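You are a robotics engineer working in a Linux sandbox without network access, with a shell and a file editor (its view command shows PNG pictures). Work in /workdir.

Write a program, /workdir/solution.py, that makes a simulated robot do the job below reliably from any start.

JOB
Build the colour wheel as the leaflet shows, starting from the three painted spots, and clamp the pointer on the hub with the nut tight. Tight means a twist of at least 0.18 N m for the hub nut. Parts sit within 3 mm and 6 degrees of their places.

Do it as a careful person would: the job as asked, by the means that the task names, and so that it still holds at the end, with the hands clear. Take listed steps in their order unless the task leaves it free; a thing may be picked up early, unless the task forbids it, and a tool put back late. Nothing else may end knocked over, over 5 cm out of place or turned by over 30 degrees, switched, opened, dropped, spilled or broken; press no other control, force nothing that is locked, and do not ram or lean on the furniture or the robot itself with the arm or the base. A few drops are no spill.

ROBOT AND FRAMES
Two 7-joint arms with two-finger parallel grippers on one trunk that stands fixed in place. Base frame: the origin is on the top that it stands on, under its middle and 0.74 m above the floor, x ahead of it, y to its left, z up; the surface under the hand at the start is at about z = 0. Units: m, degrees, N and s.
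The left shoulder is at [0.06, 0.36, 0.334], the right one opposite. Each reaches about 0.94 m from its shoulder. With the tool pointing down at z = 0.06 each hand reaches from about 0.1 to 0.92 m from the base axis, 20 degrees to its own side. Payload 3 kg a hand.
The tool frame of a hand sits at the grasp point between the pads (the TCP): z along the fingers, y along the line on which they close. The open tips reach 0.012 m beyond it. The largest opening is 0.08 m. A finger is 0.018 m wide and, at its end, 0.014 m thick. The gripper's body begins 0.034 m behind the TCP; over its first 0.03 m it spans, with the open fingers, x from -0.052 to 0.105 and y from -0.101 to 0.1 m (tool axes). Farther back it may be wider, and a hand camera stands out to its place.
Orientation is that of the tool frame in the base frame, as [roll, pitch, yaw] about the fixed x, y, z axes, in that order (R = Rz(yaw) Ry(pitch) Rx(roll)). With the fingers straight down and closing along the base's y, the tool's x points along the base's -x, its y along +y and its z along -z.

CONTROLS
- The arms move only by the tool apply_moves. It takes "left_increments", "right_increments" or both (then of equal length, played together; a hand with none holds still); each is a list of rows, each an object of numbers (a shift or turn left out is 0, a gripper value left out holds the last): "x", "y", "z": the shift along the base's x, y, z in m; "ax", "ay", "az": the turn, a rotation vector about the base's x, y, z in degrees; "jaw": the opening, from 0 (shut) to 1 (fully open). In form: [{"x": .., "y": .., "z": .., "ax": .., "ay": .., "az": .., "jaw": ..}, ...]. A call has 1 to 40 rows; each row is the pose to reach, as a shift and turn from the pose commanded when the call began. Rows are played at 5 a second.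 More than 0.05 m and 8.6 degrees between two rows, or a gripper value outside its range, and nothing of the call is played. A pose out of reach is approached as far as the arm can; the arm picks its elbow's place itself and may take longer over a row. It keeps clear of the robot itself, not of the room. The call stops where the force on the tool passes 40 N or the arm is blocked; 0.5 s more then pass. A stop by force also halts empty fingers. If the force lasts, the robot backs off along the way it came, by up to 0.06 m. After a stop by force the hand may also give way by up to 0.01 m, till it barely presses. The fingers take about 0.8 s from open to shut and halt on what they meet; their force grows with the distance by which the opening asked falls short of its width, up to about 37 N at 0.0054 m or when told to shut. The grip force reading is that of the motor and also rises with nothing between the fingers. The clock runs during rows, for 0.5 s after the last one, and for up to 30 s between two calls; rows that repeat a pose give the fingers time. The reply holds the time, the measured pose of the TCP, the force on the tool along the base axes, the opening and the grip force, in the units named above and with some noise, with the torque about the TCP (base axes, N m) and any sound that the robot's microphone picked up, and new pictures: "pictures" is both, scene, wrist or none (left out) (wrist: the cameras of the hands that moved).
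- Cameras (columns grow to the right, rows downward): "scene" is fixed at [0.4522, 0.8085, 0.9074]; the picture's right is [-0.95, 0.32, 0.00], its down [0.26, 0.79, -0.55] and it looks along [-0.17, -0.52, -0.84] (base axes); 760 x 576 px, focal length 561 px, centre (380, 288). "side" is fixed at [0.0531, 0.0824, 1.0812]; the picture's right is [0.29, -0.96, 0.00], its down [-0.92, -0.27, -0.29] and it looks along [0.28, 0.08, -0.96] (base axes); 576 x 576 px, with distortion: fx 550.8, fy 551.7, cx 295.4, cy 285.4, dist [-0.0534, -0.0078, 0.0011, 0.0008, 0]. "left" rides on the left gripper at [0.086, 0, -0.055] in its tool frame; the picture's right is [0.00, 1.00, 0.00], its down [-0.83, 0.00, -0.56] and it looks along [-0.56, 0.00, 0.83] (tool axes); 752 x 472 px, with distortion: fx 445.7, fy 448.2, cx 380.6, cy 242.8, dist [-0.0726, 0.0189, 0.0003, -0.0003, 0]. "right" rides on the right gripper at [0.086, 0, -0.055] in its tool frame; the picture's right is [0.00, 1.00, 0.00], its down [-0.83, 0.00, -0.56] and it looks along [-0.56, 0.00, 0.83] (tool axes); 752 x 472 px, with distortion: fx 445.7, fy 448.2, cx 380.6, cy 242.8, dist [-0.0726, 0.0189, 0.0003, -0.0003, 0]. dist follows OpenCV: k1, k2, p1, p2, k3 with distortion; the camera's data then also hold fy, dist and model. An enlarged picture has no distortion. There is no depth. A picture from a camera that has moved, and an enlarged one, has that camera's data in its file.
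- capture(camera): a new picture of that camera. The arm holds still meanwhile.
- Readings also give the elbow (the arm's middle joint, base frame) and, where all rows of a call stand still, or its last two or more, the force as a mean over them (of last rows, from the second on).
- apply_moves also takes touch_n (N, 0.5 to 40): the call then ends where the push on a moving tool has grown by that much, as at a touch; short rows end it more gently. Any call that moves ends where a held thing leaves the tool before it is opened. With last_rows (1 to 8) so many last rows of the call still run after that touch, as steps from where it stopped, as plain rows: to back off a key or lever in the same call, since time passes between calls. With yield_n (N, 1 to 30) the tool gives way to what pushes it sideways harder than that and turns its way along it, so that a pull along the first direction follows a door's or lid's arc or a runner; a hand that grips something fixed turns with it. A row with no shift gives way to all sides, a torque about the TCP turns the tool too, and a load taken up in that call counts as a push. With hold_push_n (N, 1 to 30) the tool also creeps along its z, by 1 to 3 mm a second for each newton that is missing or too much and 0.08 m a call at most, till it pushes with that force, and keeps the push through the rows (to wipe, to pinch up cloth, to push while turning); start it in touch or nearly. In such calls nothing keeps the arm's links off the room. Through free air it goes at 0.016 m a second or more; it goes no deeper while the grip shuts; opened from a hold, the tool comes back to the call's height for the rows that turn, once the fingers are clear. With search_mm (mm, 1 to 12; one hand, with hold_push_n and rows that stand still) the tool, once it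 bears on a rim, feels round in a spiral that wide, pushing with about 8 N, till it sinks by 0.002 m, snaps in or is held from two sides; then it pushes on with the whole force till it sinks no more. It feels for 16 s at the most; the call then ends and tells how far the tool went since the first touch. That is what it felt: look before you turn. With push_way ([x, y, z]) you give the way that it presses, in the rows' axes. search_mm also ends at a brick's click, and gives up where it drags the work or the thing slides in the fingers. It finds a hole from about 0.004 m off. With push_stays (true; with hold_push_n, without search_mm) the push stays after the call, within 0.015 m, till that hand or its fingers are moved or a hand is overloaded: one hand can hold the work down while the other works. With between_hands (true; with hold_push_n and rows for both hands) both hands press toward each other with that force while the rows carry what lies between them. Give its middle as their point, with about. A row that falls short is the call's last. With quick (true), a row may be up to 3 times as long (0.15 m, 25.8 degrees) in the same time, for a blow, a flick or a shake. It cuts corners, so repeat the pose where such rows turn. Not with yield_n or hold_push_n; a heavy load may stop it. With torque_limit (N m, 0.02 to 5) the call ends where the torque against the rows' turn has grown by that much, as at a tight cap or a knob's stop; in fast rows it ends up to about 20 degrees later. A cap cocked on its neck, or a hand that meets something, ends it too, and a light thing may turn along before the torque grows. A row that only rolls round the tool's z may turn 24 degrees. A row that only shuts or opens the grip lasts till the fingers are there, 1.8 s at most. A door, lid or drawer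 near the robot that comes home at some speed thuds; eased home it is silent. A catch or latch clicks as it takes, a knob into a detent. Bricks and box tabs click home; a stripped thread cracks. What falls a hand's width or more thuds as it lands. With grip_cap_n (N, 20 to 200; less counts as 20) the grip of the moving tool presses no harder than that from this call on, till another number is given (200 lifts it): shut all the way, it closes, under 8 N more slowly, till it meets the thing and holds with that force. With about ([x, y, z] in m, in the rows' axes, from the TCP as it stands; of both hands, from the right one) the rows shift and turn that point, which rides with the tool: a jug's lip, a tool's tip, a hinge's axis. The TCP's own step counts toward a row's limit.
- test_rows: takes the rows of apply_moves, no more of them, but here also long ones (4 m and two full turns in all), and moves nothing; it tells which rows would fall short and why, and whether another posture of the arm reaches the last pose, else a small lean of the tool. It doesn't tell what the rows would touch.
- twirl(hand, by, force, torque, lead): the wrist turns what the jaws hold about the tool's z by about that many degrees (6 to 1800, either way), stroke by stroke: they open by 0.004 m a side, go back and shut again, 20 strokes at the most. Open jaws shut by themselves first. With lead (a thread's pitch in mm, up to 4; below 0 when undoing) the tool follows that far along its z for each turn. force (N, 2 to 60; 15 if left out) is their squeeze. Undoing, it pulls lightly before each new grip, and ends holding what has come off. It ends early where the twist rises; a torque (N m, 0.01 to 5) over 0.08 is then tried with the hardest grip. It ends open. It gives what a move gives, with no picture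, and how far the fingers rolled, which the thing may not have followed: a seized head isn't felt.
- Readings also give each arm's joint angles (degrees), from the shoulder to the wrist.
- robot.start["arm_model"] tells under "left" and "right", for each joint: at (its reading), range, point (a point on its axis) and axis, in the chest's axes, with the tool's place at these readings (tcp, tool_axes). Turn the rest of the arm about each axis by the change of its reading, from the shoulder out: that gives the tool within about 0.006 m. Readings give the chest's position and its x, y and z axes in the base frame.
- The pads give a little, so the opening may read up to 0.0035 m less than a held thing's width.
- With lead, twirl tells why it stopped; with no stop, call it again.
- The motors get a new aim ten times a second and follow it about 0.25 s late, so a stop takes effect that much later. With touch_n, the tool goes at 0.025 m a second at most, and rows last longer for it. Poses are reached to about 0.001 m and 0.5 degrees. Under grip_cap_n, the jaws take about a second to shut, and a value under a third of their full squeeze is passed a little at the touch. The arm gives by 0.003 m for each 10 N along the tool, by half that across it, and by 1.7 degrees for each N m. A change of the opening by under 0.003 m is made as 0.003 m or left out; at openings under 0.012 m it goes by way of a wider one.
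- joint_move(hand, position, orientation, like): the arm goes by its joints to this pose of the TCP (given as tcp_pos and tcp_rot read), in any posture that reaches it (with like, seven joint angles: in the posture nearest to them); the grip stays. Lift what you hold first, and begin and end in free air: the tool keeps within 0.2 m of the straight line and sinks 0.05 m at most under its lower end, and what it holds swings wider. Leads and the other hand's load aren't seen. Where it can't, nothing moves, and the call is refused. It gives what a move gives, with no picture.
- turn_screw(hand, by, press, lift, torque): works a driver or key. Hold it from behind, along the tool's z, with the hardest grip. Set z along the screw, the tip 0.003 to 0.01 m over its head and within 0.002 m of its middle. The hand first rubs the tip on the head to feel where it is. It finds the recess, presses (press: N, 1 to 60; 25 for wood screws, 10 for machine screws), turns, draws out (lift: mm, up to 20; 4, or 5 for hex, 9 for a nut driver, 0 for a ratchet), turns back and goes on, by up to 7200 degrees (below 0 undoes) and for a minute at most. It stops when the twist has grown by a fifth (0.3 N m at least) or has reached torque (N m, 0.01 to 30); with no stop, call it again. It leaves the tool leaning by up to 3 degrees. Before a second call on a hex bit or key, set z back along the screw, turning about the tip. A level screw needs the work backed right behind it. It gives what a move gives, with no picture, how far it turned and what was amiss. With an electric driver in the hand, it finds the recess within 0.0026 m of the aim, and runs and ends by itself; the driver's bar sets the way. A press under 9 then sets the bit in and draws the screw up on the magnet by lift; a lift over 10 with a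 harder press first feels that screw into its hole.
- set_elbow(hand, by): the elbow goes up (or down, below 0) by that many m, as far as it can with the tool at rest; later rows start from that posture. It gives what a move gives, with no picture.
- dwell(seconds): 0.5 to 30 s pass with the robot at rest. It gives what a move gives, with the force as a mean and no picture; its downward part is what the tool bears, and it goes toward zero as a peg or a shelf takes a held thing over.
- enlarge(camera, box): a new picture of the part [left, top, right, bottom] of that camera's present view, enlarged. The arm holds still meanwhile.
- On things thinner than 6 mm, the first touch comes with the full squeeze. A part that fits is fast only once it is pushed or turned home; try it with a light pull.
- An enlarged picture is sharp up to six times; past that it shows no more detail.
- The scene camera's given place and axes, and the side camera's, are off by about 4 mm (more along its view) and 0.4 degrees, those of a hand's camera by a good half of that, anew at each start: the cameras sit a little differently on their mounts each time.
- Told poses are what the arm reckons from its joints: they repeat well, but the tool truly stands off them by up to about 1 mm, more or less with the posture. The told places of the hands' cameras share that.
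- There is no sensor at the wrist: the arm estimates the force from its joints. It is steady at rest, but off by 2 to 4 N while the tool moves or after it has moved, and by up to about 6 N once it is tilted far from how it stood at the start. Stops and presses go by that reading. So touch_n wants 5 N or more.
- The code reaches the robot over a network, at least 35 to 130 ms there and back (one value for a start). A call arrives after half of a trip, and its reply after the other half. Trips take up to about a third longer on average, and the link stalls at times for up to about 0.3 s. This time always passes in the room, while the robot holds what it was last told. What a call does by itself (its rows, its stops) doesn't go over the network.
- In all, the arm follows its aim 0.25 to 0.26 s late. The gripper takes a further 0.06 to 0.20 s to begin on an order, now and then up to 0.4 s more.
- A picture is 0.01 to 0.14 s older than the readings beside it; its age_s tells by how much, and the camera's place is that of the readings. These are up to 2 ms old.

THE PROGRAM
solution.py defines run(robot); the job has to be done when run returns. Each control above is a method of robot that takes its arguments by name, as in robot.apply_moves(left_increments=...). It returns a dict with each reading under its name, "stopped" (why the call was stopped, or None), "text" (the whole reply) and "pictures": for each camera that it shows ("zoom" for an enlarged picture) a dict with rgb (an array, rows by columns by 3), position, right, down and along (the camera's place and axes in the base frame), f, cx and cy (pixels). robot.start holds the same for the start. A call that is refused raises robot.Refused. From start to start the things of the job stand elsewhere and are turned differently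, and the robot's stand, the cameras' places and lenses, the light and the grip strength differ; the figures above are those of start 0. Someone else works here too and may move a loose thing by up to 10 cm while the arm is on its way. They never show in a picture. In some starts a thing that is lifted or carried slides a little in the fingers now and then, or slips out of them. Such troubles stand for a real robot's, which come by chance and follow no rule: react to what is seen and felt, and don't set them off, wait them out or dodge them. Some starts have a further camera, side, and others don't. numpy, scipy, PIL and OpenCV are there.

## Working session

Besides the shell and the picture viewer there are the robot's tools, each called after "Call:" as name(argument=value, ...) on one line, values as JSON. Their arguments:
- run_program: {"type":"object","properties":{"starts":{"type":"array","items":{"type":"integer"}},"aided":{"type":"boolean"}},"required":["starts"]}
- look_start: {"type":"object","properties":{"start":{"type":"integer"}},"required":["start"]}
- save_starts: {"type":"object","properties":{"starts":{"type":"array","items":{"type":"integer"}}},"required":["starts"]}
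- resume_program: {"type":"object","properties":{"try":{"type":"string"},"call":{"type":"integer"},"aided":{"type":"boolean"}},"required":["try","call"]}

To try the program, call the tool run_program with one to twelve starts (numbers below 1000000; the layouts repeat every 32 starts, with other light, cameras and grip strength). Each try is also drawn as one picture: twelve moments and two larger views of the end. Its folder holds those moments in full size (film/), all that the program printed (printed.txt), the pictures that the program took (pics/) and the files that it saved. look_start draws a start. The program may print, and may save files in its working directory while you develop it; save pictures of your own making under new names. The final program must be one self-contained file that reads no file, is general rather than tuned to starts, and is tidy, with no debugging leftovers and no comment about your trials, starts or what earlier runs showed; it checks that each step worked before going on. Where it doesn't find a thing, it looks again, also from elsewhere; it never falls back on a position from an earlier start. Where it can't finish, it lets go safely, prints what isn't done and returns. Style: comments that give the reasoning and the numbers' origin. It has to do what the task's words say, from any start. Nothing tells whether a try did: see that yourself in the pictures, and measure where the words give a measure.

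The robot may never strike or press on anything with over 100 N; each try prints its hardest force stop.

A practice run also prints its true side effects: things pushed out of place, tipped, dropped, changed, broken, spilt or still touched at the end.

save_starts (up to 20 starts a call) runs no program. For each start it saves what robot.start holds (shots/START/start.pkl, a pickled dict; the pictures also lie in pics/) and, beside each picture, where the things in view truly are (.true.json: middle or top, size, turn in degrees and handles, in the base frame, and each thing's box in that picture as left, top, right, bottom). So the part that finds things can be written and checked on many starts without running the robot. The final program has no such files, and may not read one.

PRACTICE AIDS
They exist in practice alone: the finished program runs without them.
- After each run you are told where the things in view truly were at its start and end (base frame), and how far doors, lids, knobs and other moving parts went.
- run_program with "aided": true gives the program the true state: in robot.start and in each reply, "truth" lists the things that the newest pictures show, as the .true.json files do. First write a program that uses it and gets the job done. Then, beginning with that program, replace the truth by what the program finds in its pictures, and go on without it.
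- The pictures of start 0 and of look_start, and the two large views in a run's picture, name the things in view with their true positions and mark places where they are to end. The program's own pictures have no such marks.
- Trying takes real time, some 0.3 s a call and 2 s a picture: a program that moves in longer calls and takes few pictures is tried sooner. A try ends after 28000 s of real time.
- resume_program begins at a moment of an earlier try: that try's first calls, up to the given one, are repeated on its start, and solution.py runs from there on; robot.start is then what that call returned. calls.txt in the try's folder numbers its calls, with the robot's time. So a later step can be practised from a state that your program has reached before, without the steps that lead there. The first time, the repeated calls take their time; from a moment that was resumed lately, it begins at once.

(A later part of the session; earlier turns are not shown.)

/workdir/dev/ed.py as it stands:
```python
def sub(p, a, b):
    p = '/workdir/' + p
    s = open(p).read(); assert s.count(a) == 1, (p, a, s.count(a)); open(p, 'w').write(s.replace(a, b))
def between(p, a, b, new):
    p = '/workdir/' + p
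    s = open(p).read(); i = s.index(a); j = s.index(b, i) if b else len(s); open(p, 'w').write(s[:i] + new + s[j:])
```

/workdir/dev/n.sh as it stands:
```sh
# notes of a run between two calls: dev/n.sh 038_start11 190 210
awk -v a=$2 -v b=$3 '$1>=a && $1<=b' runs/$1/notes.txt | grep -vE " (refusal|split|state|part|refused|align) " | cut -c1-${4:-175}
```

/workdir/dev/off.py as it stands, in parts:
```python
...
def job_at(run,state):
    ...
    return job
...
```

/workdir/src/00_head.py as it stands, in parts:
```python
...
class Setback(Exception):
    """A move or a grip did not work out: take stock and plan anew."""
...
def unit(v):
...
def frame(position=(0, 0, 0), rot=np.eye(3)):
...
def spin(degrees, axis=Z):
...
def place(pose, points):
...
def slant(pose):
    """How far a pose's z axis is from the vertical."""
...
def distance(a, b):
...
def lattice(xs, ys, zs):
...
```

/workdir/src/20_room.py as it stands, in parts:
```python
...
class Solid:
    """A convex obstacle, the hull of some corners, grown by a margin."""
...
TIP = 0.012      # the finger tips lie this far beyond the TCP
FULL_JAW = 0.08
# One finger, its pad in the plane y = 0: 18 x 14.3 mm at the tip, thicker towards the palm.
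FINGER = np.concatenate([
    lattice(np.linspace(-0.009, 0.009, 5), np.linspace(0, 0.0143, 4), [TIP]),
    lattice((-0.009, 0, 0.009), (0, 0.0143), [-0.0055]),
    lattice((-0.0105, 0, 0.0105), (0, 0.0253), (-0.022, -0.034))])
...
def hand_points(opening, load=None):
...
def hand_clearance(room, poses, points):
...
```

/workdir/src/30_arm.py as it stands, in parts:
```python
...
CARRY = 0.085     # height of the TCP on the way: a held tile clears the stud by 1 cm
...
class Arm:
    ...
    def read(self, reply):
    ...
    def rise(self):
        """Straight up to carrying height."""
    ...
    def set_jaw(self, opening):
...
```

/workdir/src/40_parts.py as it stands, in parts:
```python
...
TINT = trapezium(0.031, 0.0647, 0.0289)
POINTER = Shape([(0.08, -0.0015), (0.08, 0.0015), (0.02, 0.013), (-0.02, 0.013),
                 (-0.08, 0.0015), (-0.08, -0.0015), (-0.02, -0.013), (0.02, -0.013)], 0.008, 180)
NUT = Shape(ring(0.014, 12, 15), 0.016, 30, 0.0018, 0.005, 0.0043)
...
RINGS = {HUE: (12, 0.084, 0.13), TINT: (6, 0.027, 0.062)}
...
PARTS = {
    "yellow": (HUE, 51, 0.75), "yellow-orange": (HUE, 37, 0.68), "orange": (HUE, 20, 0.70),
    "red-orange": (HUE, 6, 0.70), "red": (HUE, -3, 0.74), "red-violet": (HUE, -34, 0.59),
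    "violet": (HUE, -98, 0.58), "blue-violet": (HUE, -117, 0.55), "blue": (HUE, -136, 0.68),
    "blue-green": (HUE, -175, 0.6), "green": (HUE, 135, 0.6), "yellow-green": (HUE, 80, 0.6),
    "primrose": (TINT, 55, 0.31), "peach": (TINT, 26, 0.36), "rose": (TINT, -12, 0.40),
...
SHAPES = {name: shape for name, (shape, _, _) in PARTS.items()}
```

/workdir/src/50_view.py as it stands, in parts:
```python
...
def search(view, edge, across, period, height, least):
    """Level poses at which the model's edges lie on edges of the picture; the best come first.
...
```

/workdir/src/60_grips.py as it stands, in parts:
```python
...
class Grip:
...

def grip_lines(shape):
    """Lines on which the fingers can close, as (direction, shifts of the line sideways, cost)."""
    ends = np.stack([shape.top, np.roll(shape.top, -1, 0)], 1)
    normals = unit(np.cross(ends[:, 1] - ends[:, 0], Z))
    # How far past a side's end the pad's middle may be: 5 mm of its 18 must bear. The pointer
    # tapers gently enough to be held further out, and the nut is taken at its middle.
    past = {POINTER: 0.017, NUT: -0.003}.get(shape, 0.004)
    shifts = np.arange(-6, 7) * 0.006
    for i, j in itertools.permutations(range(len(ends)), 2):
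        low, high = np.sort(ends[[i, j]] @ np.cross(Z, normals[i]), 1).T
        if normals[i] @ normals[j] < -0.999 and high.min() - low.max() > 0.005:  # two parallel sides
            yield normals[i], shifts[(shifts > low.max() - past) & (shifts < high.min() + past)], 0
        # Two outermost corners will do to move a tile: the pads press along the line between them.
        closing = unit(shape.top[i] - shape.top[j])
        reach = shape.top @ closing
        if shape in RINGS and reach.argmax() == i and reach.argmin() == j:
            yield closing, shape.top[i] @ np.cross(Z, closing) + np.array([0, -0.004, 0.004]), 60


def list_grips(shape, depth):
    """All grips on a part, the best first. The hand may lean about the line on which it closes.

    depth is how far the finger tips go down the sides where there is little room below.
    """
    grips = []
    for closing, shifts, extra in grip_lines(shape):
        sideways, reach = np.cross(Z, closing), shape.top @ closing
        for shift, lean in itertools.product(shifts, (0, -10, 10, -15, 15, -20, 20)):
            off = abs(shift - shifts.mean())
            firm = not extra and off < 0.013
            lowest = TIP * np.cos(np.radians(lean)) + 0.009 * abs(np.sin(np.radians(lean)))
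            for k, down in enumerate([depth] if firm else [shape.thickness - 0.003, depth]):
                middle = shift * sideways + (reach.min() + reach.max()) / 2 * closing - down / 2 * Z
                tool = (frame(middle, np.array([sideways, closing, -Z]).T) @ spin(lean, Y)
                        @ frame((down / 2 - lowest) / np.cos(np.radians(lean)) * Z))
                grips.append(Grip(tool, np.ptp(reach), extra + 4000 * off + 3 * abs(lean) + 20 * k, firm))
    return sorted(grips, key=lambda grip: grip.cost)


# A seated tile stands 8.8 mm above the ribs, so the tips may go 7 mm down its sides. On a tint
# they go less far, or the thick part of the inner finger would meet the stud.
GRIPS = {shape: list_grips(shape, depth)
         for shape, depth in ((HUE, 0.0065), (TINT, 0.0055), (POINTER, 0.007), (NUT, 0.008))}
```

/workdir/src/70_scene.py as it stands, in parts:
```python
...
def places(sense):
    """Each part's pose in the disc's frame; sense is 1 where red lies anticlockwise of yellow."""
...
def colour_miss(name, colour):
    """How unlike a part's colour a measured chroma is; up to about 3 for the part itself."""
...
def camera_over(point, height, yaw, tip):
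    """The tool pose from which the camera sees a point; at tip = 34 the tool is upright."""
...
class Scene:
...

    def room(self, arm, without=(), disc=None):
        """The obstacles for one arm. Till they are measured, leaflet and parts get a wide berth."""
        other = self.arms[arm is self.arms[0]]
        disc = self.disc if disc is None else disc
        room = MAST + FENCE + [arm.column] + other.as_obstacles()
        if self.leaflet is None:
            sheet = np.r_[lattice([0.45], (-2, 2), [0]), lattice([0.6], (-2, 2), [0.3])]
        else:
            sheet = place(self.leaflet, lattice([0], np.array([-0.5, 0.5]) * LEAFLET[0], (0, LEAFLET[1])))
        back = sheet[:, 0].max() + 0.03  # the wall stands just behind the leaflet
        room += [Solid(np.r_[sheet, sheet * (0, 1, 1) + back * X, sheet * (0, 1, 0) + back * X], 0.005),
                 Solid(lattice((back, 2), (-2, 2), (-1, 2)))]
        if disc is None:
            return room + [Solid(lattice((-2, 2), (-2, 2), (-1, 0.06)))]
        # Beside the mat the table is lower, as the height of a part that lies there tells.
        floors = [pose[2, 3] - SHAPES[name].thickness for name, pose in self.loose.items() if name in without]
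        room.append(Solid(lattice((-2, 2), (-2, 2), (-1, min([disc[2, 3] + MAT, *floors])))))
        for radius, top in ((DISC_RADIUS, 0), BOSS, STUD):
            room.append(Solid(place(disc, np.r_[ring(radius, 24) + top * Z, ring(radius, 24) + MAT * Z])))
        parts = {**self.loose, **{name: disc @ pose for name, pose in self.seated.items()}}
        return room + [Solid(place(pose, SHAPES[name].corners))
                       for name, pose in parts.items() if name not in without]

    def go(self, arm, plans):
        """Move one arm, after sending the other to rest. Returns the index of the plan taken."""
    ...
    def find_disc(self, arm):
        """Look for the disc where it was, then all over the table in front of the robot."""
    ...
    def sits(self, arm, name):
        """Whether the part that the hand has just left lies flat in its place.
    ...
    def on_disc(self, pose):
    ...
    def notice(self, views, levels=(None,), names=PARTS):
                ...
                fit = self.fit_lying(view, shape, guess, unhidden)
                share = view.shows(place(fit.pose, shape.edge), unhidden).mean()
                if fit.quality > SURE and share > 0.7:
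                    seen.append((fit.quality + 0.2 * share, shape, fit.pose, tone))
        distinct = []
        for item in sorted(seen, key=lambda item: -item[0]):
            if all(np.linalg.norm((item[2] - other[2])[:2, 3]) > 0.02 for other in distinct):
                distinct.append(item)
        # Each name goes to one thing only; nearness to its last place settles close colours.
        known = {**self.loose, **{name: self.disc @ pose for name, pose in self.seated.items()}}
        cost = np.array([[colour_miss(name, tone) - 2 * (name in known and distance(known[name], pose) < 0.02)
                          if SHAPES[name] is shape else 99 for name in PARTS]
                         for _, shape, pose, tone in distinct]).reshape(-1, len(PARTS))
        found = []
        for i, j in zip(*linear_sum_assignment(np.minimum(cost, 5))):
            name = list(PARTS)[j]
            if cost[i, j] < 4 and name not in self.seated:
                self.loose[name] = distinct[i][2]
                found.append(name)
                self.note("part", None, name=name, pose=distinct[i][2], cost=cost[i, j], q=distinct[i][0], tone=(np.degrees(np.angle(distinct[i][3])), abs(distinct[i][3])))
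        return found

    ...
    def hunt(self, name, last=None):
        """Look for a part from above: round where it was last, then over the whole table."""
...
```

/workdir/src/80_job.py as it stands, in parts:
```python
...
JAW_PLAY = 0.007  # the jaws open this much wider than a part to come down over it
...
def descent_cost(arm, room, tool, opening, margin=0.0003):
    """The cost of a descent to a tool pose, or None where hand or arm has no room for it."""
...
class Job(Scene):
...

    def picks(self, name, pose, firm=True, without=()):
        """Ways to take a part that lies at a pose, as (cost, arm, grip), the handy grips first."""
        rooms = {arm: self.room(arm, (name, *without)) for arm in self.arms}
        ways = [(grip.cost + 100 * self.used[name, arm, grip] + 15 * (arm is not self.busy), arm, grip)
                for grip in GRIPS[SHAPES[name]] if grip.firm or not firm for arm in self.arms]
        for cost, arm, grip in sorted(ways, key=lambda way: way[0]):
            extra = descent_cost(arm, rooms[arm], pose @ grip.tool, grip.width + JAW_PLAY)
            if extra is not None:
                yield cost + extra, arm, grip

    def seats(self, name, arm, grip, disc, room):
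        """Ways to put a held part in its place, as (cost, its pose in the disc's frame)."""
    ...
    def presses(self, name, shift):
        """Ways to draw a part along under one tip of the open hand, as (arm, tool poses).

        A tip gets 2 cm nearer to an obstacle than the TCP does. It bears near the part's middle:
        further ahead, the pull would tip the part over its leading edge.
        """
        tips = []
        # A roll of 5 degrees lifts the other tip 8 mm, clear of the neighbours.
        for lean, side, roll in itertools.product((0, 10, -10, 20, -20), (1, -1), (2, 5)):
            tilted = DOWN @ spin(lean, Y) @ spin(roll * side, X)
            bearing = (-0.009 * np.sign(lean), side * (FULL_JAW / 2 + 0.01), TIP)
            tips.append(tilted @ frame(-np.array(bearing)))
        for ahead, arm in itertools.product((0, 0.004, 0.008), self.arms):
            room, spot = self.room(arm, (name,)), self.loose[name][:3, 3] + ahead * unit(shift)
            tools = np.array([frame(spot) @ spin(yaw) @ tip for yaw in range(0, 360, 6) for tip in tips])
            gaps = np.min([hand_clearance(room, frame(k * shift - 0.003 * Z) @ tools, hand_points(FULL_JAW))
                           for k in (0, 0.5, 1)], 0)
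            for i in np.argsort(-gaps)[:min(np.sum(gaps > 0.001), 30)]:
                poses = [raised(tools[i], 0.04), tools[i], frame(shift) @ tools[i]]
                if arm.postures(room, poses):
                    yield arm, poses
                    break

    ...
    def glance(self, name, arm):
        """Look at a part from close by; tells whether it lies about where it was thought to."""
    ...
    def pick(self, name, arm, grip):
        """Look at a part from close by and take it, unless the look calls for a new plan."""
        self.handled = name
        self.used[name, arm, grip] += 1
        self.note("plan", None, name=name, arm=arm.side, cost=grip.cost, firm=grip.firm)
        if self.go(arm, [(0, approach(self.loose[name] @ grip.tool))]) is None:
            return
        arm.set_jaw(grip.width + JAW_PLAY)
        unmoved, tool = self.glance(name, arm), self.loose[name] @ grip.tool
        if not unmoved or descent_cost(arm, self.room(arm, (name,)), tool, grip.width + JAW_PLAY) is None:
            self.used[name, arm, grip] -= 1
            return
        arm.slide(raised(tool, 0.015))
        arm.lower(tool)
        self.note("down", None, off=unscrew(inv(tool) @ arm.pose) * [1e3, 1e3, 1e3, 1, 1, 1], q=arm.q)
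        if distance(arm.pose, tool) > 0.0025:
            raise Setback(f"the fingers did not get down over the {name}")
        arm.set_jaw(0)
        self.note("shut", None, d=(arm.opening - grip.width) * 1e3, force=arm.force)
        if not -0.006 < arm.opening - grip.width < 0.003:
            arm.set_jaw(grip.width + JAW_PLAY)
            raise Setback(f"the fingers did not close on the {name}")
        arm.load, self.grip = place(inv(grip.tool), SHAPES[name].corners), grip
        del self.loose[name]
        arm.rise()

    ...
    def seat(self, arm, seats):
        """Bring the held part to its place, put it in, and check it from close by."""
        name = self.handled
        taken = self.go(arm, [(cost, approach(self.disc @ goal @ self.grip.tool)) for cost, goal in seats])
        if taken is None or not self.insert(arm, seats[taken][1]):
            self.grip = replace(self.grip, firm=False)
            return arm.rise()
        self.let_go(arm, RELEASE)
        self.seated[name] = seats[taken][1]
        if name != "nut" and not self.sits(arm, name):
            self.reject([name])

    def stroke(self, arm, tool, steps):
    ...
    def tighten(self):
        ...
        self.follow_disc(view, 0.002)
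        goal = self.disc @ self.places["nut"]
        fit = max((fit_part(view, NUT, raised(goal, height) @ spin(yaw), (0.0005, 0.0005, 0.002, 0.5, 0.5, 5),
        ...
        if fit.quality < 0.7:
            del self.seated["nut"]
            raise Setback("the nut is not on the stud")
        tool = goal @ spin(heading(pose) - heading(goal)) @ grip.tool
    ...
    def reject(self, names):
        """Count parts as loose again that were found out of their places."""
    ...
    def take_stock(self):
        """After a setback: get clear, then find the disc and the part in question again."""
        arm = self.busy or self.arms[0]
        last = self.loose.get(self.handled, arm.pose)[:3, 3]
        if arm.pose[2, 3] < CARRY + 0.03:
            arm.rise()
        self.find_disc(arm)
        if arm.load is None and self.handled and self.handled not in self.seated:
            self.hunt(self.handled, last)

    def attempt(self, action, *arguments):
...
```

```bash
cd /workdir && sh dev/n.sh 040_start1 270 312 170 | grep -vE " (disc) " | head -40; echo ...; awk '$1>=286 && $1<=345' runs/040_start1/notes.txt | grep -E " part name=primrose| plan " | cut -c1-190; echo ...; sh dev/n.sh 040_start1 445 500 170 | grep -vE " (check|disc) " | head -30
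```

```text
270 494s c78 in left=0.46 off=[0.49 0.11 -0.47 -0.08 0.06 0.03] force=[-4.50 -2.50 5.10] q=[-0.40 17 1.50 156 4.10 7.00 -64]
273 498s c78 check name=yellow-green q=1.00 pose=(448.3,354.6,26.9 h29.8 s0.1) lift=-0.12 d=[0.01 0.14 -0.18 -0.10 -0.01 -0.21] close=True
275 501s c78 check name=yellow q=1.00 pose=(462.2,300.4,27.5 h0.3 s0.1) lift=0.13 d=[-0.01 -0.36 0.12 -0.00 -0.03 0.26] close=False TRUE err [0.21 0.45 0.97] yaw 0.3 tilt
275 501s c78 check name=red q=1.00 pose=(301.6,208.3,26.9 h-119.5 s0.1) lift=-0.10 d=[-0.16 -0.22 -0.11 -0.01 0.02 0.47] close=False TRUE err [0.64 0.34 0.43] yaw 0.5 til
275 501s c78 check name=blue q=1.00 pose=(301.4,393.2,27.4 h120.3 s0.1) lift=0.06 d=[-0.09 0.31 0.05 0.00 0.02 0.29] close=False TRUE err [0.46 0.18 0.93] yaw 0.3 tilt 0
275 501s c78 check name=orange q=1.00 pose=(409.1,208.2,27.2 h-60.0 s0.1) lift=0.06 d=[0.08 0.38 0.05 -0.01 -0.01 -0.04] close=False TRUE err [0.11 1.25 0.68] yaw -0.0 ti
275 501s c78 check name=violet q=0.97 pose=(248.2,301.1,26.9 h-179.5 s0.2) lift=-0.27 d=[0.00 -0.39 -0.30 -0.01 0.05 0.45] close=False TRUE err [0.21 1.12 0.37] yaw 0.5 t
275 501s c78 check name=green q=1.00 pose=(408.8,393.4,27.5 h60.3 s0.1) lift=0.04 d=[-0.00 -0.14 0.04 0.00 0.00 0.31] close=False
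275 501s c78 check name=yellow-orange q=1.00 pose=(447.5,247.2,27.3 h-29.9 s0.1) lift=0.02 d=[-0.32 -0.31 0.02 0.00 0.00 0.03] close=False TRUE err [-0.54 1.20 0.75] yaw 
275 501s c78 check name=red-orange q=1.00 pose=(355.6,193.6,27.0 h-89.8 s0.2) lift=-0.01 d=[0.15 0.36 -0.02 -0.00 0.04 0.14] close=False TRUE err [0.61 0.62 0.54] yaw 0.2
275 501s c78 check name=red-violet q=0.97 pose=(262.3,247.0,26.8 h-150.2 s0.1) lift=-0.24 d=[0.36 0.03 -0.25 0.01 0.03 -0.27] close=False TRUE err [0.27 0.04 0.33] yaw -0
275 501s c78 check name=blue-violet q=0.98 pose=(262.4,354.4,27.1 h150.2 s0.1) lift=-0.15 d=[0.21 -0.04 -0.17 0.01 0.04 0.21] close=False TRUE err [0.37 0.37 0.61] yaw 0.
275 501s c78 check name=blue-green q=1.00 pose=(355.4,407.9,27.5 h90.1 s0.1) lift=0.03 d=[0.12 -0.26 0.01 -0.00 0.04 0.04] close=False
275 501s c78 check name=yellow-green q=1.00 pose=(447.7,354.5,27.5 h29.7 s0.1) lift=0.03 d=[-0.07 0.27 0.03 -0.00 -0.00 -0.31] close=False
275 501s c78 plan name=primrose arm=left cost=0.00 firm=True
278 506s c79 pick name=primrose q=0.99 pose=(325.9,-148.4,17.4 h164.7 s7.6) TRUE err [0.90 0.51 0.96] yaw -0.3 tilt 7
280 509s c79 down off=[0.22 -0.07 0.59 -0.12 -0.01 0.00] q=[60 37 2.40 115 -9.30 35 -35]
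281 511s c79 shut d=-1.30 force=[-0.60 -1.10 0.10]
284 517s c79 held name=primrose q=1.00 pose=(399.2,302.0,78.9 h-0.2 s0.7) d=[-0.21 0.81 0.63 -0.87 -0.01 -0.06] TRUE err [0.22 -0.04 1.43] yaw -0.2 tilt 1
286 518s c79 stopped why=stopped in row 1 (left hand): the held thing left the tool; the commanded pose is now the measured one
290 526s c83 plan name=peach arm=right cost=0.00 firm=True
294 536s c84 pick name=peach q=0.97 pose=(394.1,3.2,17.0 h0.4 s0.0) TRUE err [-0.89 0.16 -0.51] yaw 0.4 tilt 0
296 539s c84 down off=[-0.14 0.21 -0.01 0.10 0.10 -0.06] q=[46 28 1.10 136 -2.40 16 -41]
297 540s c84 shut d=-1.30 force=[0.10 0.10 0.90]
300 545s c84 held name=peach q=1.00 pose=(375.4,262.1,77.1 h-60.0 s0.8) d=[-0.88 -1.22 -1.21 -1.04 0.12 -0.18] TRUE err [-0.66 0.06 0.59] yaw 0.0 tilt 1
302 547s c84 held name=peach q=1.00 pose=(377.1,262.4,40.3 h-59.8 s1.1) d=[-0.05 0.12 -0.60 1.55 -0.13 0.19] TRUE err [-0.82 0.41 -0.22] yaw 0.2 tilt 1
304 550s c84 stopped why=stopped in row 4 (right hand): the force on the tool changed by as much as was asked; the commanded pose now lies on the row's line, as far along
304 550s c84 in left=-0.26 off=[0.16 0.43 0.26 0.43 -0.05 -0.25] force=[0.40 -0.40 2.80] q=[62 50 1.60 88 -1.60 43 34]
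307 553s c85 check name=peach q=1.00 pose=(375.5,262.8,26.8 h-59.6 s0.8) lift=0.43 d=[-0.11 -0.72 0.21 -0.08 0.75 0.35] close=True TRUE err [-1.58 -0.13 0.26] yaw 0.4 til
307 553s c85 plan name=primrose arm=right cost=54.00 firm=True
310 557s c86 pick name=primrose q=1.00 pose=(398.5,301.4,27.0 h0.5 s0.0) TRUE err [-0.49 0.36 0.53] yaw 0.5 tilt 0
310 557s c86 plan name=rose arm=left cost=0.00 firm=True
...
290 526s c83 part name=primrose pose=(399.4,300.7,28.4 h0.3 s1.7) cost=0.57 q=1.20 tone=(56.62,0.28) TRUE err [-0.77 0.59 1.94] yaw 0.3 tilt 0
290 526s c83 plan name=peach arm=right cost=0.00 firm=True
307 553s c85 plan name=primrose arm=right cost=54.00 firm=True
310 557s c86 part name=primrose pose=(398.5,301.3,27.0 h0.4 s0.9) cost=-1.70 q=1.20 tone=(55.73,0.33) TRUE err [-0.58 0.25 0.55] yaw 0.4 tilt 0
310 557s c86 plan name=rose arm=left cost=0.00 firm=True
330 589s c89 plan name=lilac arm=right cost=0.00 firm=True
...
445 829s c149 pick name=primrose q=1.00 pose=(398.9,301.1,27.8 h0.5 s0.0) TRUE err [-1.11 0.12 1.28] yaw 0.5 tilt 0
445 829s c152 SETBACK why=no hand gets at the primrose
451 847s c155 plan name=primrose arm=right cost=0.00 firm=True
456 860s c157 pick name=primrose q=1.00 pose=(399.0,301.1,27.0 h0.5 s0.0) TRUE err [-0.97 0.05 0.46] yaw 0.5 tilt 0
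456 860s c157 plan name=primrose arm=left cost=108.00 firm=True
461 873s c159 pick name=primrose q=1.00 pose=(400.7,301.3,27.1 h0.3 s0.0) TRUE err [0.71 0.30 0.61] yaw 0.3 tilt 0
463 877s c159 down off=[-0.00 -0.05 0.07 -0.11 0.40 -0.30] q=[20 14 -6.30 156 77 21 -151]
464 878s c159 shut d=-1.30 force=[0.20 -0.40 0.60]
467 881s c159 held name=primrose q=0.97 pose=(398.2,302.6,77.7 h0.1 s0.7) d=[-0.11 1.06 1.48 0.62 0.50 0.00] TRUE err [0.14 1.68 1.21] yaw 0.1 tilt 3
469 883s c159 held name=primrose q=0.99 pose=(400.7,300.1,40.8 h0.3 s0.8) d=[0.54 -0.80 -0.39 -1.12 0.52 0.31] TRUE err [0.66 1.05 1.31] yaw 0.3 tilt 3
471 885s c159 in left=0.71 off=[-0.21 0.29 -0.68 -0.15 -0.05 -0.24] force=[-1.10 0.10 5.90] q=[19 14 -5.60 156 79 21 -154]
476 894s c160 plan name=pointer arm=left cost=0.00 firm=True
479 899s c160 pick name=pointer q=0.97 pose=(475.1,581.7,20.5 h90.1 s0.0)
481 902s c160 down off=[-0.13 0.03 -0.13 -0.10 0.20 -0.08] q=[-24 25 -3.50 140 6.20 15 57]
482 903s c160 shut d=-0.90 force=[-0.80 -1.20 -0.20]
488 913s c161 held name=pointer q=1.00 pose=(356.1,301.2,80.3 h179.9 s0.9) d=[-1.50 -0.15 -0.42 -0.01 0.78 -0.03]
490 915s c161 held name=pointer q=1.00 pose=(356.3,301.3,70.1 h-179.6 s0.6) d=[-0.22 -0.03 0.12 -0.00 0.02 -0.02]
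492 919s c161 in left=-0.17 off=[0.04 0.56 0.17 -0.22 0.10 0.31] force=[-1.50 -1.80 -0.50] q=[-7.40 24 26 143 147 -18 48]
498 930s c162 plan name=nut arm=left cost=0.00 firm=True
```

```bash
cd /workdir && grep SETBACK runs/040_start34/notes.txt | cut -c1-120; sh dev/n.sh 040_start34 124 175 150 | grep -E " (plan|pick|put|SETBACK|shut) " | head -20; echo; sh dev/n.sh 040_start34 288 350 150 | grep -E " (plan|pick|put|SETBACK|shut) " | head -20; echo; sh dev/n.sh 040_start61 183 200 170 | grep -vE " (check|disc) "; sh dev/n.sh 040_start47 296 304 170 | grep -vE " (check|disc) "
```

```text
122 241s c62 SETBACK why=stopped in row 2 (left hand): the held thing left the tool; the commanded pose is now the measu
123 242s c62 SETBACK why=a part slipped out of the fingers
148 286s c70 SETBACK why=the yellow-orange is not where it was
290 577s c136 SETBACK why=a part slipped out of the fingers
391 750s c157 SETBACK why=the peach is not where it was
510 981s c217 SETBACK why=a part slipped out of the fingers
129 257s c66 plan name=orange arm=right cost=0.00 firm=True
132 264s c67 pick name=orange q=1.00 pose=(408.8,108.3,27.1 h-59.7 s0.0) TRUE err [0.82 1.27 0.57] yaw 0.3 tilt 0
135 270s c68 shut d=-1.10 force=[-0.70 -0.50 -0.20]
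145 279s c68 plan name=yellow-orange arm=right cost=0.00 firm=True
148 286s c70 SETBACK why=the yellow-orange is not where it was
167 367s c119 plan name=violet arm=right cost=0.00 firm=True
171 382s c120 pick name=violet q=1.00 pose=(500.8,-158.9,17.6 h119.9 s0.0) TRUE err [0.80 1.05 0.07] yaw -0.1 tilt 0
174 387s c120 shut d=-0.80 force=[1.20 0.70 -0.50]

295 585s c140 plan name=yellow-green arm=right cost=0.00 firm=True
300 598s c142 pick name=yellow-green q=0.98 pose=(457.4,266.4,31.0 h33.6 s10.5)
300 598s c142 plan name=blue-violet arm=left cost=80.00 firm=False
305 611s c144 pick name=blue-violet q=0.99 pose=(180.0,496.3,16.0 h62.2 s6.2) TRUE err [0.71 0.30 0.55] yaw 0.2 tilt 6
308 616s c144 shut d=-1.40 force=[-1.00 1.20 0.10]
315 631s c146 put name=blue-violet pose=(394.8,0.0,18.0 h0.0 s0.0) left=-0.52 TRUE err [-0.22 0.00 0.52] yaw 1.0 tilt 0
317 633s c146 plan name=blue-violet arm=right cost=0.00 firm=True
322 643s c147 pick name=blue-violet q=1.00 pose=(395.0,-1.4,17.4 h-0.7 s0.0) TRUE err [0.98 1.63 -0.13] yaw -0.7 tilt 0
325 648s c147 shut d=-0.80 force=[-0.40 1.50 0.50]
335 661s c148 plan name=yellow-green arm=right cost=60.00 firm=False
338 664s c150 pick name=yellow-green q=1.00 pose=(457.2,266.1,30.5 h33.5 s10.4)
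341 670s c150 shut d=-1.20 force=[-1.30 0.90 1.30]
346 679s c151 put name=yellow-green pose=(395.4,0.0,17.8 h0.0 s0.0) left=-0.81
348 682s c152 plan name=yellow-green arm=right cost=0.00 firm=True

184 338s c70 pick name=red-orange q=1.00 pose=(314.6,588.8,17.6 h-0.3 s0.0) TRUE err [-0.42 -0.21 0.09] yaw -0.3 tilt 0
186 342s c70 down off=[0.39 -0.23 -0.61 0.20 -0.20 0.04] q=[-43 16 -0.20 163 -3.60 0.10 51]
187 344s c70 shut d=-1.00 force=[0.20 0.60 -0.30]
190 349s c70 stopped why=stopped in row 1 (left hand): the held thing left the tool; the commanded pose is now the measured one
190 349s c70 held name=red-orange q=0.32 pose=(358.8,91.9,76.5 h-90.1 s5.7) d=[0.78 3.81 -3.55 5.66 -0.03 0.07] TRUE err [3.45 -1.11 50] yaw -0.1 tilt 0
190 349s c70 SETBACK why=the red-orange does not sit well in the fingers
196 362s c75 plan name=red-orange arm=right cost=0.00 firm=True
199 370s c76 pick name=red-orange q=1.00 pose=(356.4,92.0,26.9 h-90.0 s0.0) TRUE err [0.37 -0.95 0.37] yaw 0.0 tilt 0
297 520s c83 held name=primrose q=1.00 pose=(396.8,185.9,78.8 h-18.7 s0.9) d=[-0.69 -0.44 0.30 0.79 0.17 -0.03] TRUE err [-0.11 0.99 0.30] yaw 0.3 tilt 0
299 522s c84 held name=primrose q=1.00 pose=(398.5,185.5,40.5 h-18.9 s0.9) d=[0.30 -0.19 -0.21 -1.29 -0.26 -0.17] TRUE err [0.51 0.38 -0.01] yaw 0.1 tilt 0
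301 525s c84 stopped why=stopped in row 3 (left hand): the force on the tool passed its limit at 40 N (the readings are from after the stop); the commanded pose is now th
301 525s c84 in left=-0.30 off=[-0.08 0.34 0.30 -0.09 0.11 -0.27] force=[-1.90 1.00 0.80] q=[28 17 -1.00 157 -2.70 6.10 -79]
304 528s c84 plan name=peach arm=left cost=0.00 firm=True
```

```bash
cd /workdir && awk '$1>=120 && $1<=167' runs/040_start34/notes.txt | grep -E " part name=(orange|yellow-orange|red-orange)|SETBACK| plan " | cut -c1-170; python3 - <<'E'
import glob,re,numpy as np,collections
D=collections.defaultdict(list)
for f in sorted(glob.glob('runs/0[34][089]_start*/notes.txt')):
    for l in open(f):
        m=re.search(r' part name=(\S+) pose=\((.*?),(.*?),(.*?) .* tone=\((.*?),(.*?)\)(?: TRUE err \[(.*?)\])?',l)
        if m and (m[7] is None or np.linalg.norm(np.array(m[7].split(),float)[:2])<6): D[m[1]].append((float(m[5]),float(m[6])))
        elif m: print('WRONG',f,l[:150].strip())
for n,v in D.items():
    v=np.array(v); v[:,0]=(v[:,0]-np.median(v[:,0])+180)%360-180+np.median(v[:,0]); print(f'{n:14s} {len(v):4d}',np.percentile(v[:,0],[0,1,50,99,100]).round(1),np.percentile(v[:,1],[0,1,50,99,100]).round(2))
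E
```

```text
122 241s c62 SETBACK why=stopped in row 2 (left hand): the held thing left the tool; the commanded pose is now the measured one
123 242s c62 SETBACK why=a part slipped out of the fingers
129 257s c66 part name=orange pose=(408.5,108.3,27.0 h-59.5 s0.6) cost=0.43 q=1.20 tone=(19.59,0.64) TRUE err [0.53 1.26 0.49] yaw 0.5 tilt 0
129 257s c66 plan name=orange arm=right cost=0.00 firm=True
132 264s c67 part name=orange pose=(408.8,108.3,27.1 h-59.7 s0.4) cost=-1.81 q=1.20 tone=(19.69,0.73) TRUE err [0.78 1.25 0.57] yaw 0.3 tilt 0
132 264s c67 part name=yellow-orange pose=(446.4,148.1,27.5 h-30.7 s1.6) cost=3.79 q=1.14 tone=(34.56,0.29) TRUE err [164 -350 9.96] yaw 63.3 tilt 0
145 279s c68 plan name=yellow-orange arm=right cost=0.00 firm=True
148 286s c70 SETBACK why=the yellow-orange is not where it was
167 367s c114 part name=red-orange pose=(301.1,616.1,16.7 h177.3 s0.5) cost=-1.71 q=1.20 tone=(5.38,0.67) TRUE err [0.13 0.11 -0.78] yaw -0.7 tilt 0
167 367s c119 part name=red-orange pose=(301.1,616.1,16.7 h177.3 s0.5) cost=-1.71 q=1.20 tone=(5.38,0.67) TRUE err [0.13 0.11 -0.78] yaw -0.7 tilt 0
167 367s c119 part name=yellow-orange pose=(300.7,496.9,33.5 h-98.7 s21.3) cost=1.51 q=1.02 tone=(32.75,0.56) TRUE err [18 0.91 16] yaw -4.7 tilt 0
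167 367s c119 plan name=violet arm=right cost=0.00 firm=True
WRONG runs/038_start11/notes.txt 56 131s c51 part name=primrose pose=(307.8,-191.2,22.7 h-0.9 s1.9) cost=-1.05 q=1.09 tone=(51.30,0.36) TRUE err [-7.38 -2.33 5.18] yaw -0.9 tilt 0
WRONG runs/038_start12/notes.txt 112 232s c67 part name=primrose pose=(306.6,-213.2,25.7 h46.1 s3.3) cost=-1.25 q=1.06 tone=(51.57,0.34) TRUE err [0.85 14 8.21] yaw -0.9 tilt 0
WRONG runs/038_start23/notes.txt 335 625s c100 part name=peach pose=(320.2,-197.9,34.8 h-65.7 s7.1) cost=0.37 q=1.08 tone=(27.18,0.38) TRUE err [0.40 -27 17] yaw 1.3 tilt 0
WRONG runs/038_start25/notes.txt 91 187s c56 part name=red-orange pose=(189.7,455.7,19.1 h-71.0 s4.5) cost=-1.54 q=1.06 tone=(5.42,0.64) TRUE err [6.17 -1.56 2.63] yaw 4.0 tilt 8
WRONG runs/038_start25/notes.txt 101 216s c66 part name=red-orange pose=(190.1,456.0,18.7 h-70.5 s4.4) cost=-1.51 q=1.12 tone=(6.03,0.63) TRUE err [6.49 -1.31 2.25] yaw 4.5 tilt 8
WRONG runs/038_start25/notes.txt 111 247s c76 part name=red-orange pose=(190.8,455.5,19.3 h-71.0 s4.7) cost=-1.43 q=1.07 tone=(4.97,0.63) TRUE err [7.26 -1.78 2.79] yaw 4.0 tilt 8
WRONG runs/038_start25/notes.txt 121 278s c85 part name=red-orange pose=(190.5,455.8,19.0 h-70.8 s4.5) cost=-1.48 q=1.06 tone=(4.97,0.64) TRUE err [6.90 -1.49 2.50] yaw 4.2 tilt 8
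WRONG runs/038_start25/notes.txt 141 339s c103 part name=red-orange pose=(190.3,455.7,18.9 h-70.6 s4.5) cost=-1.42 q=1.06 tone=(4.53,0.64) TRUE err [6.69 -1.57 2.45] yaw 4.4 tilt 8
WRONG runs/038_start25/notes.txt 161 401s c123 part name=red-orange pose=(190.5,455.3,19.2 h-71.1 s4.8) cost=-1.43 q=1.04 tone=(5.28,0.62) TRUE err [7.01 -1.92 2.73] yaw 3.9 tilt 8
WRONG runs/038_start25/notes.txt 171 432s c132 part name=red-orange pose=(190.6,455.4,19.3 h-71.3 s5.1) cost=-1.63 q=1.05 tone=(5.46,0.65) TRUE err [7.12 -1.88 2.87] yaw 3.7 tilt 8
WRONG runs/038_start25/notes.txt 181 463s c142 part name=red-orange pose=(190.1,455.8,19.0 h-70.3 s4.6) cost=-1.43 q=1.06 tone=(5.62,0.62) TRUE err [6.50 -1.51 2.55] yaw 4.7 tilt 8
WRONG runs/038_start25/notes.txt 201 525s c161 part name=red-orange pose=(190.6,455.1,19.6 h-71.6 s5.3) cost=-1.50 q=1.05 tone=(6.68,0.63) TRUE err [7.13 -2.19 3.09] yaw 3.4 tilt 8
WRONG runs/038_start25/notes.txt 211 556s c170 part name=red-orange pose=(190.1,455.6,19.4 h-71.3 s4.8) cost=-1.41 q=1.04 tone=(4.73,0.63) TRUE err [6.60 -1.64 2.92] yaw 3.7 tilt 8
WRONG runs/038_start25/notes.txt 221 587s c180 part name=red-orange pose=(191.0,455.7,19.4 h-70.7 s4.6) cost=-1.63 q=1.03 tone=(5.90,0.64) TRUE err [7.43 -1.61 2.91] yaw 4.3 tilt 8
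WRONG runs/038_start25/notes.txt 231 618s c189 part name=red-orange pose=(189.5,455.8,18.6 h-70.6 s4.5) cost=-1.48 q=1.07 tone=(5.51,0.62) TRUE err [6.00 -1.41 2.09] yaw 4.4 tilt 8
WRONG runs/038_start25/notes.txt 241 648s c199 part name=red-orange pose=(190.6,455.5,19.0 h-70.5 s4.5) cost=-1.36 q=1.03 tone=(4.72,0.62) TRUE err [7.07 -1.76 2.48] yaw 4.5 tilt 8
WRONG runs/038_start8/notes.txt 89 198s c59 part name=peach pose=(392.7,-105.9,28.3 h89.0 s11.3) cost=0.17 q=1.05 tone=(25.73,0.35) TRUE err [13 -21 11] yaw -125.0 tilt 0
WRONG runs/038_start8/notes.txt 91 202s c62 part name=peach pose=(392.8,-105.8,28.2 h88.8 s11.3) cost=-1.68 q=1.05 tone=(24.90,0.34) TRUE err [13 -21 11] yaw -125.2 tilt 0
WRONG runs/039_start24/notes.txt 141 291s c73 part name=primrose pose=(284.9,-219.3,18.0 h170.8 s6.2) cost=-1.74 q=1.11 tone=(53.89,0.32) TRUE err [-0.69 6.25 0.56] yaw -1.2 tilt 0
WRONG runs/039_start25/notes.txt 86 184s c57 part name=red-orange pose=(190.0,455.8,19.1 h-70.7 s4.5) cost=-1.40 q=1.06 tone=(4.99,0.62) TRUE err [6.40 -1.51 2.64] yaw 4.3 tilt 8
WRONG runs/040_start34/notes.txt 132 264s c67 part name=yellow-orange pose=(446.4,148.1,27.5 h-30.7 s1.6) cost=3.79 q=1.14 tone=(34.56,0.29) TRUE err [164 -350 9.96] yaw 63.3 tilt 0
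WRONG runs/040_start34/notes.txt 167 367s c119 part name=yellow-orange pose=(300.7,496.9,33.5 h-98.7 s21.3) cost=1.51 q=1.02 tone=(32.75,0.56) TRUE err [18 0.91 16] yaw -4.7 tilt 0
WRONG runs/040_start34/notes.txt 207 437s c124 part name=peach pose=(307.1,490.6,41.4 h-93.8 s11.1) cost=1.89 q=1.03 tone=(31.92,0.50) TRUE err [-27 600 24] yaw 41.2 tilt 0
nut             174 [39.  40.2 43.2 45.9 47.3] [0.51 0.56 0.67 0.73 0.74]
red-orange      114 [4.2 4.6 7.2 8.2 8.5] [0.56 0.61 0.76 0.79 0.8 ]
mint            175 [121.  121.3 132.4 141.  142.9] [0.21 0.23 0.28 0.29 0.29]
red              76 [-5.8 -4.8 -2.5 -1.  -1. ] [0.45 0.56 0.72 0.78 0.8 ]
blue-green      102 [-177.  -176.7 -174.2 -170.6 -168.7] [0.42 0.44 0.67 0.7  0.71]
yellow-orange    79 [30.1 31.4 36.5 40.6 42.6] [0.54 0.55 0.74 0.78 0.78]
yellow-green    131 [77.8 77.9 81.  85.2 85.8] [0.42 0.44 0.61 0.71 0.72]
blue             83 [-137.5 -137.4 -135.8 -132.2 -131.9] [0.47 0.48 0.67 0.72 0.73]
sky             183 [-158.5 -156.2 -145.  -142.4 -142. ] [0.24 0.27 0.36 0.41 0.41]
rose            119 [-18.4 -16.2 -11.5  -7.3  -6.1] [0.32 0.33 0.39 0.43 0.43]
primrose        132 [45.8 48.  55.5 61.1 61.7] [0.22 0.23 0.31 0.39 0.39]
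pointer         143 [-138.6 -136.4  -29.1   23.4   26.1] [0.   0.01 0.04 0.1  0.11]
red-violet       89 [-37.4 -37.3 -33.4 -28.8 -28.4] [0.33 0.4  0.59 0.64 0.64]
orange           93 [15.6 16.8 20.5 23.8 23.8] [0.35 0.39 0.71 0.77 0.79]
green            88 [128.3 128.6 132.3 144.5 144.6] [0.3  0.3  0.5  0.63 0.63]
blue-violet     123 [-120.2 -120.  -117.4 -114.2 -113.7] [0.3  0.3  0.53 0.63 0.63]
violet           92 [-106.  -105.3  -98.5  -91.7  -91.2] [0.32 0.36 0.56 0.62 0.62]
yellow          118 [47.  47.3 51.  54.8 54.9] [0.56 0.56 0.74 0.83 0.84]
lilac           145 [-109.7 -108.9  -99.1  -86.5  -83.8] [0.13 0.22 0.29 0.33 0.33]
peach           148 [21.7 22.1 25.5 36.8 38.6] [0.22 0.22 0.38 0.45 0.47]
```

```bash
cd /workdir && cat > dev/e1.py <<'E'
exec(open('dev/ed.py').read())
s=open('src/60_grips.py').read()
a=s.index('def grip_lines'); b=s.index('# A seated tile stands')
s=s[:a]+'''def grip_lines(shape):
    """Lines on which the fingers can close.

    Each comes as (direction, the stretch across it where the pads bear, shifts of the line, cost).
    """
    ends = np.stack([shape.top, np.roll(shape.top, -1, 0)], 1)
    normals = unit(np.cross(ends[:, 1] - ends[:, 0], Z))
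    # How far past a side's end the pad's middle may be: 5 mm of its 18 must bear. The pointer
    # tapers gently enough to be held further out, and the nut is taken at its middle.
    past = {POINTER: 0.017, NUT: -0.003}.get(shape, 0.004)
    shifts = np.arange(-6, 7) * 0.006
    for i, j in itertools.permutations(range(len(ends)), 2):
        spans = np.sort(ends[[i, j]] @ np.cross(Z, normals[i]), 1)
        low, high = spans[:, 0].max(), spans[:, 1].min()
        if normals[i] @ normals[j] < -0.999 and high - low > 0.005:  # two parallel sides
            yield normals[i], (low, high), shifts[(shifts > low - past) & (shifts < high + past)], 0
        # Two outermost corners will do to move a tile: the pads press along the line between them.
        closing = unit(shape.top[i] - shape.top[j])
        reach, corner = shape.top @ closing, shape.top[i] @ np.cross(Z, closing)
        if shape in RINGS and reach.argmax() == i and reach.argmin() == j:
            yield closing, (corner, corner), corner + np.array([0, -0.004, 0.004]), 60


def list_grips(shape, depth):
    """All grips on a part, the best first. The hand may lean about the line on which it closes.

    depth is how far the finger tips go down the sides where there is little room below.
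    """
    grips, deepest = [], shape.thickness - 0.003
    for closing, stretch, shifts, extra in grip_lines(shape):
        sideways, reach = np.cross(Z, closing), shape.top @ closing
        for shift, lean in itertools.product(shifts, (0, -10, 10, -15, 15, -20, 20)):
            off = abs(shift - shifts.mean())
            firm = not extra and off < 0.013
            sine, cosine = abs(np.sin(np.radians(lean))), np.cos(np.radians(lean))
            # A leaning pad reaches down furthest at one corner, and less far where it bears.
            corner = shift - PAD * np.sign(lean)
            loss = min(abs(corner - np.clip(corner, *stretch)), 2 * PAD) * sine / cosine
            for k, down in enumerate([depth] if firm or deepest < depth else [deepest, depth]):
                if down - loss < 0.003:  # the pad would ride up over the edge
                    continue
                middle = shift * sideways + (reach.min() + reach.max()) / 2 * closing - down / 2 * Z
                tool = (frame(middle, np.array([sideways, closing, -Z]).T) @ spin(lean, Y)
                        @ frame(((down / 2 - PAD * sine) / cosine - TIP) * Z))
                grips.append(Grip(tool, np.ptp(reach), extra + 4000 * off + 3 * abs(lean) + 20 * k, firm))
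    return sorted(grips, key=lambda grip: grip.cost)


'''+s[b:]
open('src/60_grips.py','w').write(s)
sub('src/20_room.py','''FULL_JAW = 0.08
''','''PAD = 0.009      # half the width of a finger's end
FULL_JAW = 0.08
''')
sub('src/20_room.py','''    lattice(np.linspace(-0.009, 0.009, 5), np.linspace(0, 0.0143, 4), [TIP]),
    lattice((-0.009, 0, 0.009), (0, 0.0143), [-0.0055]),''','''    lattice(np.linspace(-PAD, PAD, 5), np.linspace(0, 0.0143, 4), [TIP]),
    lattice((-PAD, 0, PAD), (0, 0.0143), [-0.0055]),''')
sub('src/80_job.py','bearing = (-0.009 * np.sign(lean)','bearing = (-PAD * np.sign(lean)')

# far sightings
sub('src/70_scene.py','''        # Each name goes to one thing only; nearness to its last place settles close colours.
        known = {**self.loose, **{name: self.disc @ pose for name, pose in self.seated.items()}}
        cost = np.array([[colour_miss(name, tone) - 2 * (name in known and distance(known[name], pose) < 0.02)
                          if SHAPES[name] is shape else 99 for name in PARTS]
                         for _, shape, pose, tone in distinct]).reshape(-1, len(PARTS))
''','''        known = self.parts()

        def unlikeness(name, shape, pose, tone):
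            """Nearness to its last place settles close colours, and nobody moves a part over 0.1 m."""
            moved = distance(known[name], pose) if name in known else 0.05
            return colour_miss(name, tone) - 2 * (moved < 0.02) + 9 * (moved > 0.13 or SHAPES[name] is not shape)

        # Each name goes to one thing only.
        cost = np.array([[unlikeness(name, *item[1:]) for name in PARTS]
                         for item in distinct]).reshape(-1, len(PARTS))
''')
sub('src/70_scene.py','''        parts = {**self.loose, **{name: disc @ pose for name, pose in self.seated.items()}}
        return room + [Solid(place(pose, SHAPES[name].corners))
                       for name, pose in parts.items() if name not in without]
''','''        return room + [Solid(place(pose, SHAPES[name].corners))
                       for name, pose in self.parts(disc).items() if name not in without]
''')
sub('src/70_scene.py','''    def room(self, arm''','''    def parts(self, disc):
        """The poses of all parts that are loose or seated, with the disc at a given pose."""
        return {**self.loose, **{name: disc @ pose for name, pose in self.seated.items()}}

    def room(self, arm''')
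sub('src/70_scene.py','known = self.parts()','known = self.parts(self.disc)')

# gape
sub('src/80_job.py','''    def picks(self, name, pose''','''    def gape(self, grip, pose):
        """The opening for coming down over a part. On the disc the stud leaves a finger little room."""
        return grip.width + (0.0045 if self.on_disc(pose) else JAW_PLAY)

    def picks(self, name, pose''')
sub('src/80_job.py','pose @ grip.tool, grip.width + JAW_PLAY)\n            if extra','pose @ grip.tool, self.gape(grip, pose))\n            if extra')
sub('src/80_job.py','''        arm.set_jaw(grip.width + JAW_PLAY)
        unmoved, tool = self.glance(name, arm), self.loose[name] @ grip.tool
        if not unmoved or descent_cost(arm, self.room(arm, (name,)), tool, grip.width + JAW_PLAY) is None:
''','''        gape = self.gape(grip, self.loose[name])
        arm.set_jaw(gape)
        unmoved, tool = self.glance(name, arm), self.loose[name] @ grip.tool
        if not unmoved or descent_cost(arm, self.room(arm, (name,)), tool, gape) is None:
''')
sub('src/80_job.py','''            arm.set_jaw(grip.width + JAW_PLAY)
            raise Setback(f"the fingers did not close on the {name}")''','''            arm.set_jaw(gape)
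            raise Setback(f"the fingers did not close on the {name}")''')

# adoption
sub('src/80_job.py','''        self.seated[name] = seats[taken][1]
        if name != "nut" and not self.sits(arm, name):
            self.reject([name])
''','''        self.confirm(arm, name, seats[taken][1])

    def confirm(self, arm, name, goal):
        """Count a part as seated if a close look bears that out. The nut gets its look before it is turned."""
        self.seated[name] = goal
        if name != "nut" and not self.sits(arm, name):
            self.reject([name])
''')
sub('src/80_job.py','''            del self.seated["nut"]
''','''            self.loose["nut"] = self.disc @ self.seated.pop("nut")
''')
sub('src/80_job.py','''        arm = self.busy or self.arms[0]
        last = self.loose.get(self.handled, arm.pose)[:3, 3]
        if arm.pose[2, 3] < CARRY + 0.03:
            arm.rise()
        self.find_disc(arm)
        if arm.load is None and self.handled and self.handled not in self.seated:
            self.hunt(self.handled, last)
''','''        arm, name = self.busy or self.arms[0], self.handled
        last = self.loose.get(name, arm.pose)[:3, 3]
        if arm.pose[2, 3] < CARRY + 0.03:
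            arm.rise()
        self.find_disc(arm)
        if arm.load is not None or name is None or name in self.seated:
            return
        # A part that slipped out right above its place has most likely dropped into it.
        spot = (self.disc @ self.places[name])[:3, 3]
        above = name not in self.loose and np.linalg.norm((last - spot)[:2]) < 0.02
        if above and self.go(arm, [(0, [camera_over(spot, 0.15, yaw, 34)]) for yaw in range(0, 360, 30)]) is not None:
            self.confirm(arm, name, self.places[name])
        else:
            self.hunt(name, last)
''')
E
cp -r src dev/src_040 && python3 dev/e1.py && python3 - <<'E'
exec(open('dev/off.py').read())
print({k:len(v) for k,v in enumerate(GRIPS.values())})
new={k:v for k,v in enumerate(GRIPS.values())}
G={}
for p in sorted(glob.glob('dev/src_040/*.py')): exec(open(p).read(),G)
for k,old in enumerate(G['GRIPS'].values()):
    gone=[g for g in old if not any(np.abs(g.tool-h.tool).max()<1e-9 for h in new[k])]
    print(k,len(old),len(gone),sum(g.firm for g in gone),sorted({round(g.cost) for g in gone}))
print(sorted({(round(g.tool[0,3]*1e3),round(slant(g.tool)*np.sign(g.tool[0,2])),round(g.cost)) for g in GRIPS[POINTER] if g.tool[0,3]>0.012}))
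job=job_at('040_start1',381); p=job.disc@job.places['primrose']
for g in GRIPS[TINT][:2]:
    for play in (0.007,0.0045,0.003,0): print(play,hand_clearance(job.room(job.arms[0],('primrose',)),[p@g.tool],hand_points(g.width+play))*1e3)
E
python3 dev/t22.py 039_start29 371 pointer 200 | awk '$0 !~ /gap -/' | head -12
```

```text
{0: 418, 1: 334, 2: 162, 3: 84}
0 434 16 0 [156, 176]
1 378 44 0 [137, 140, 141, 152, 156]
2 294 132 0 [72, 96, 102, 117, 120, 126, 132, 141, 144, 150, 156, 165, 174, 176, 180, 185, 189, 200, 204, 209, 224]
3 84 0 0 []
[(14, -10, 78), (14, 20, 132), (15, -15, 93), (15, 15, 117), (16, -20, 108), (16, 10, 102), (18, 0, 72), (20, -10, 102), (20, 20, 156), (21, -15, 117), (21, 15, 141), (22, -20, 132), (22, 10, 126), (24, 0, 96), (26, -10, 126), (26, 20, 180), (27, -15, 141), (27, 15, 165), (28, 10, 150), (30, 0, 120), (32, -10, 150), (32, 20, 204), (33, 15, 189), (34, 10, 174), (36, 0, 144), (38, -10, 174)]
0.007 [-0.79]
0.0045 [0.45]
0.003 [1.19]
0 [2.5]
0.007 [-0.79]
0.0045 [0.45]
0.003 [1.19]
0 [2.5]
371 (476.2,479.2,19.0 h89.1 s1.4) leaflet (529.9,278.9,4.3 h-0.7 s30.5) disc (356.2,199.4,17.6 h0.1 s0.3)
c141 (476.6,506.1,25.4 h-91.1 s16.1) gap 0.1 obstacle 13 [0.53 0.07 0.  ] post 3
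c141 (476.6,506.1,25.4 h88.9 s16.1) gap 0.1 obstacle 13 [0.53 0.07 0.  ] post 3
c150 (476.7,511.1,24.8 h-91.0 s11.1) gap 0.9 obstacle 13 [0.53 0.07 0.  ] post 3
c150 (476.7,511.1,24.8 h89.0 s11.1) gap 0.9 obstacle 13 [0.53 0.07 0.  ] post 3
c174 (476.7,517.1,24.7 h-91.0 s11.1) gap 6.4 obstacle 15 [-2. -2. -1.] post 3
c174 (476.7,517.1,24.7 h89.0 s11.1) gap 6.4 obstacle 15 [-2. -2. -1.] post 3
```

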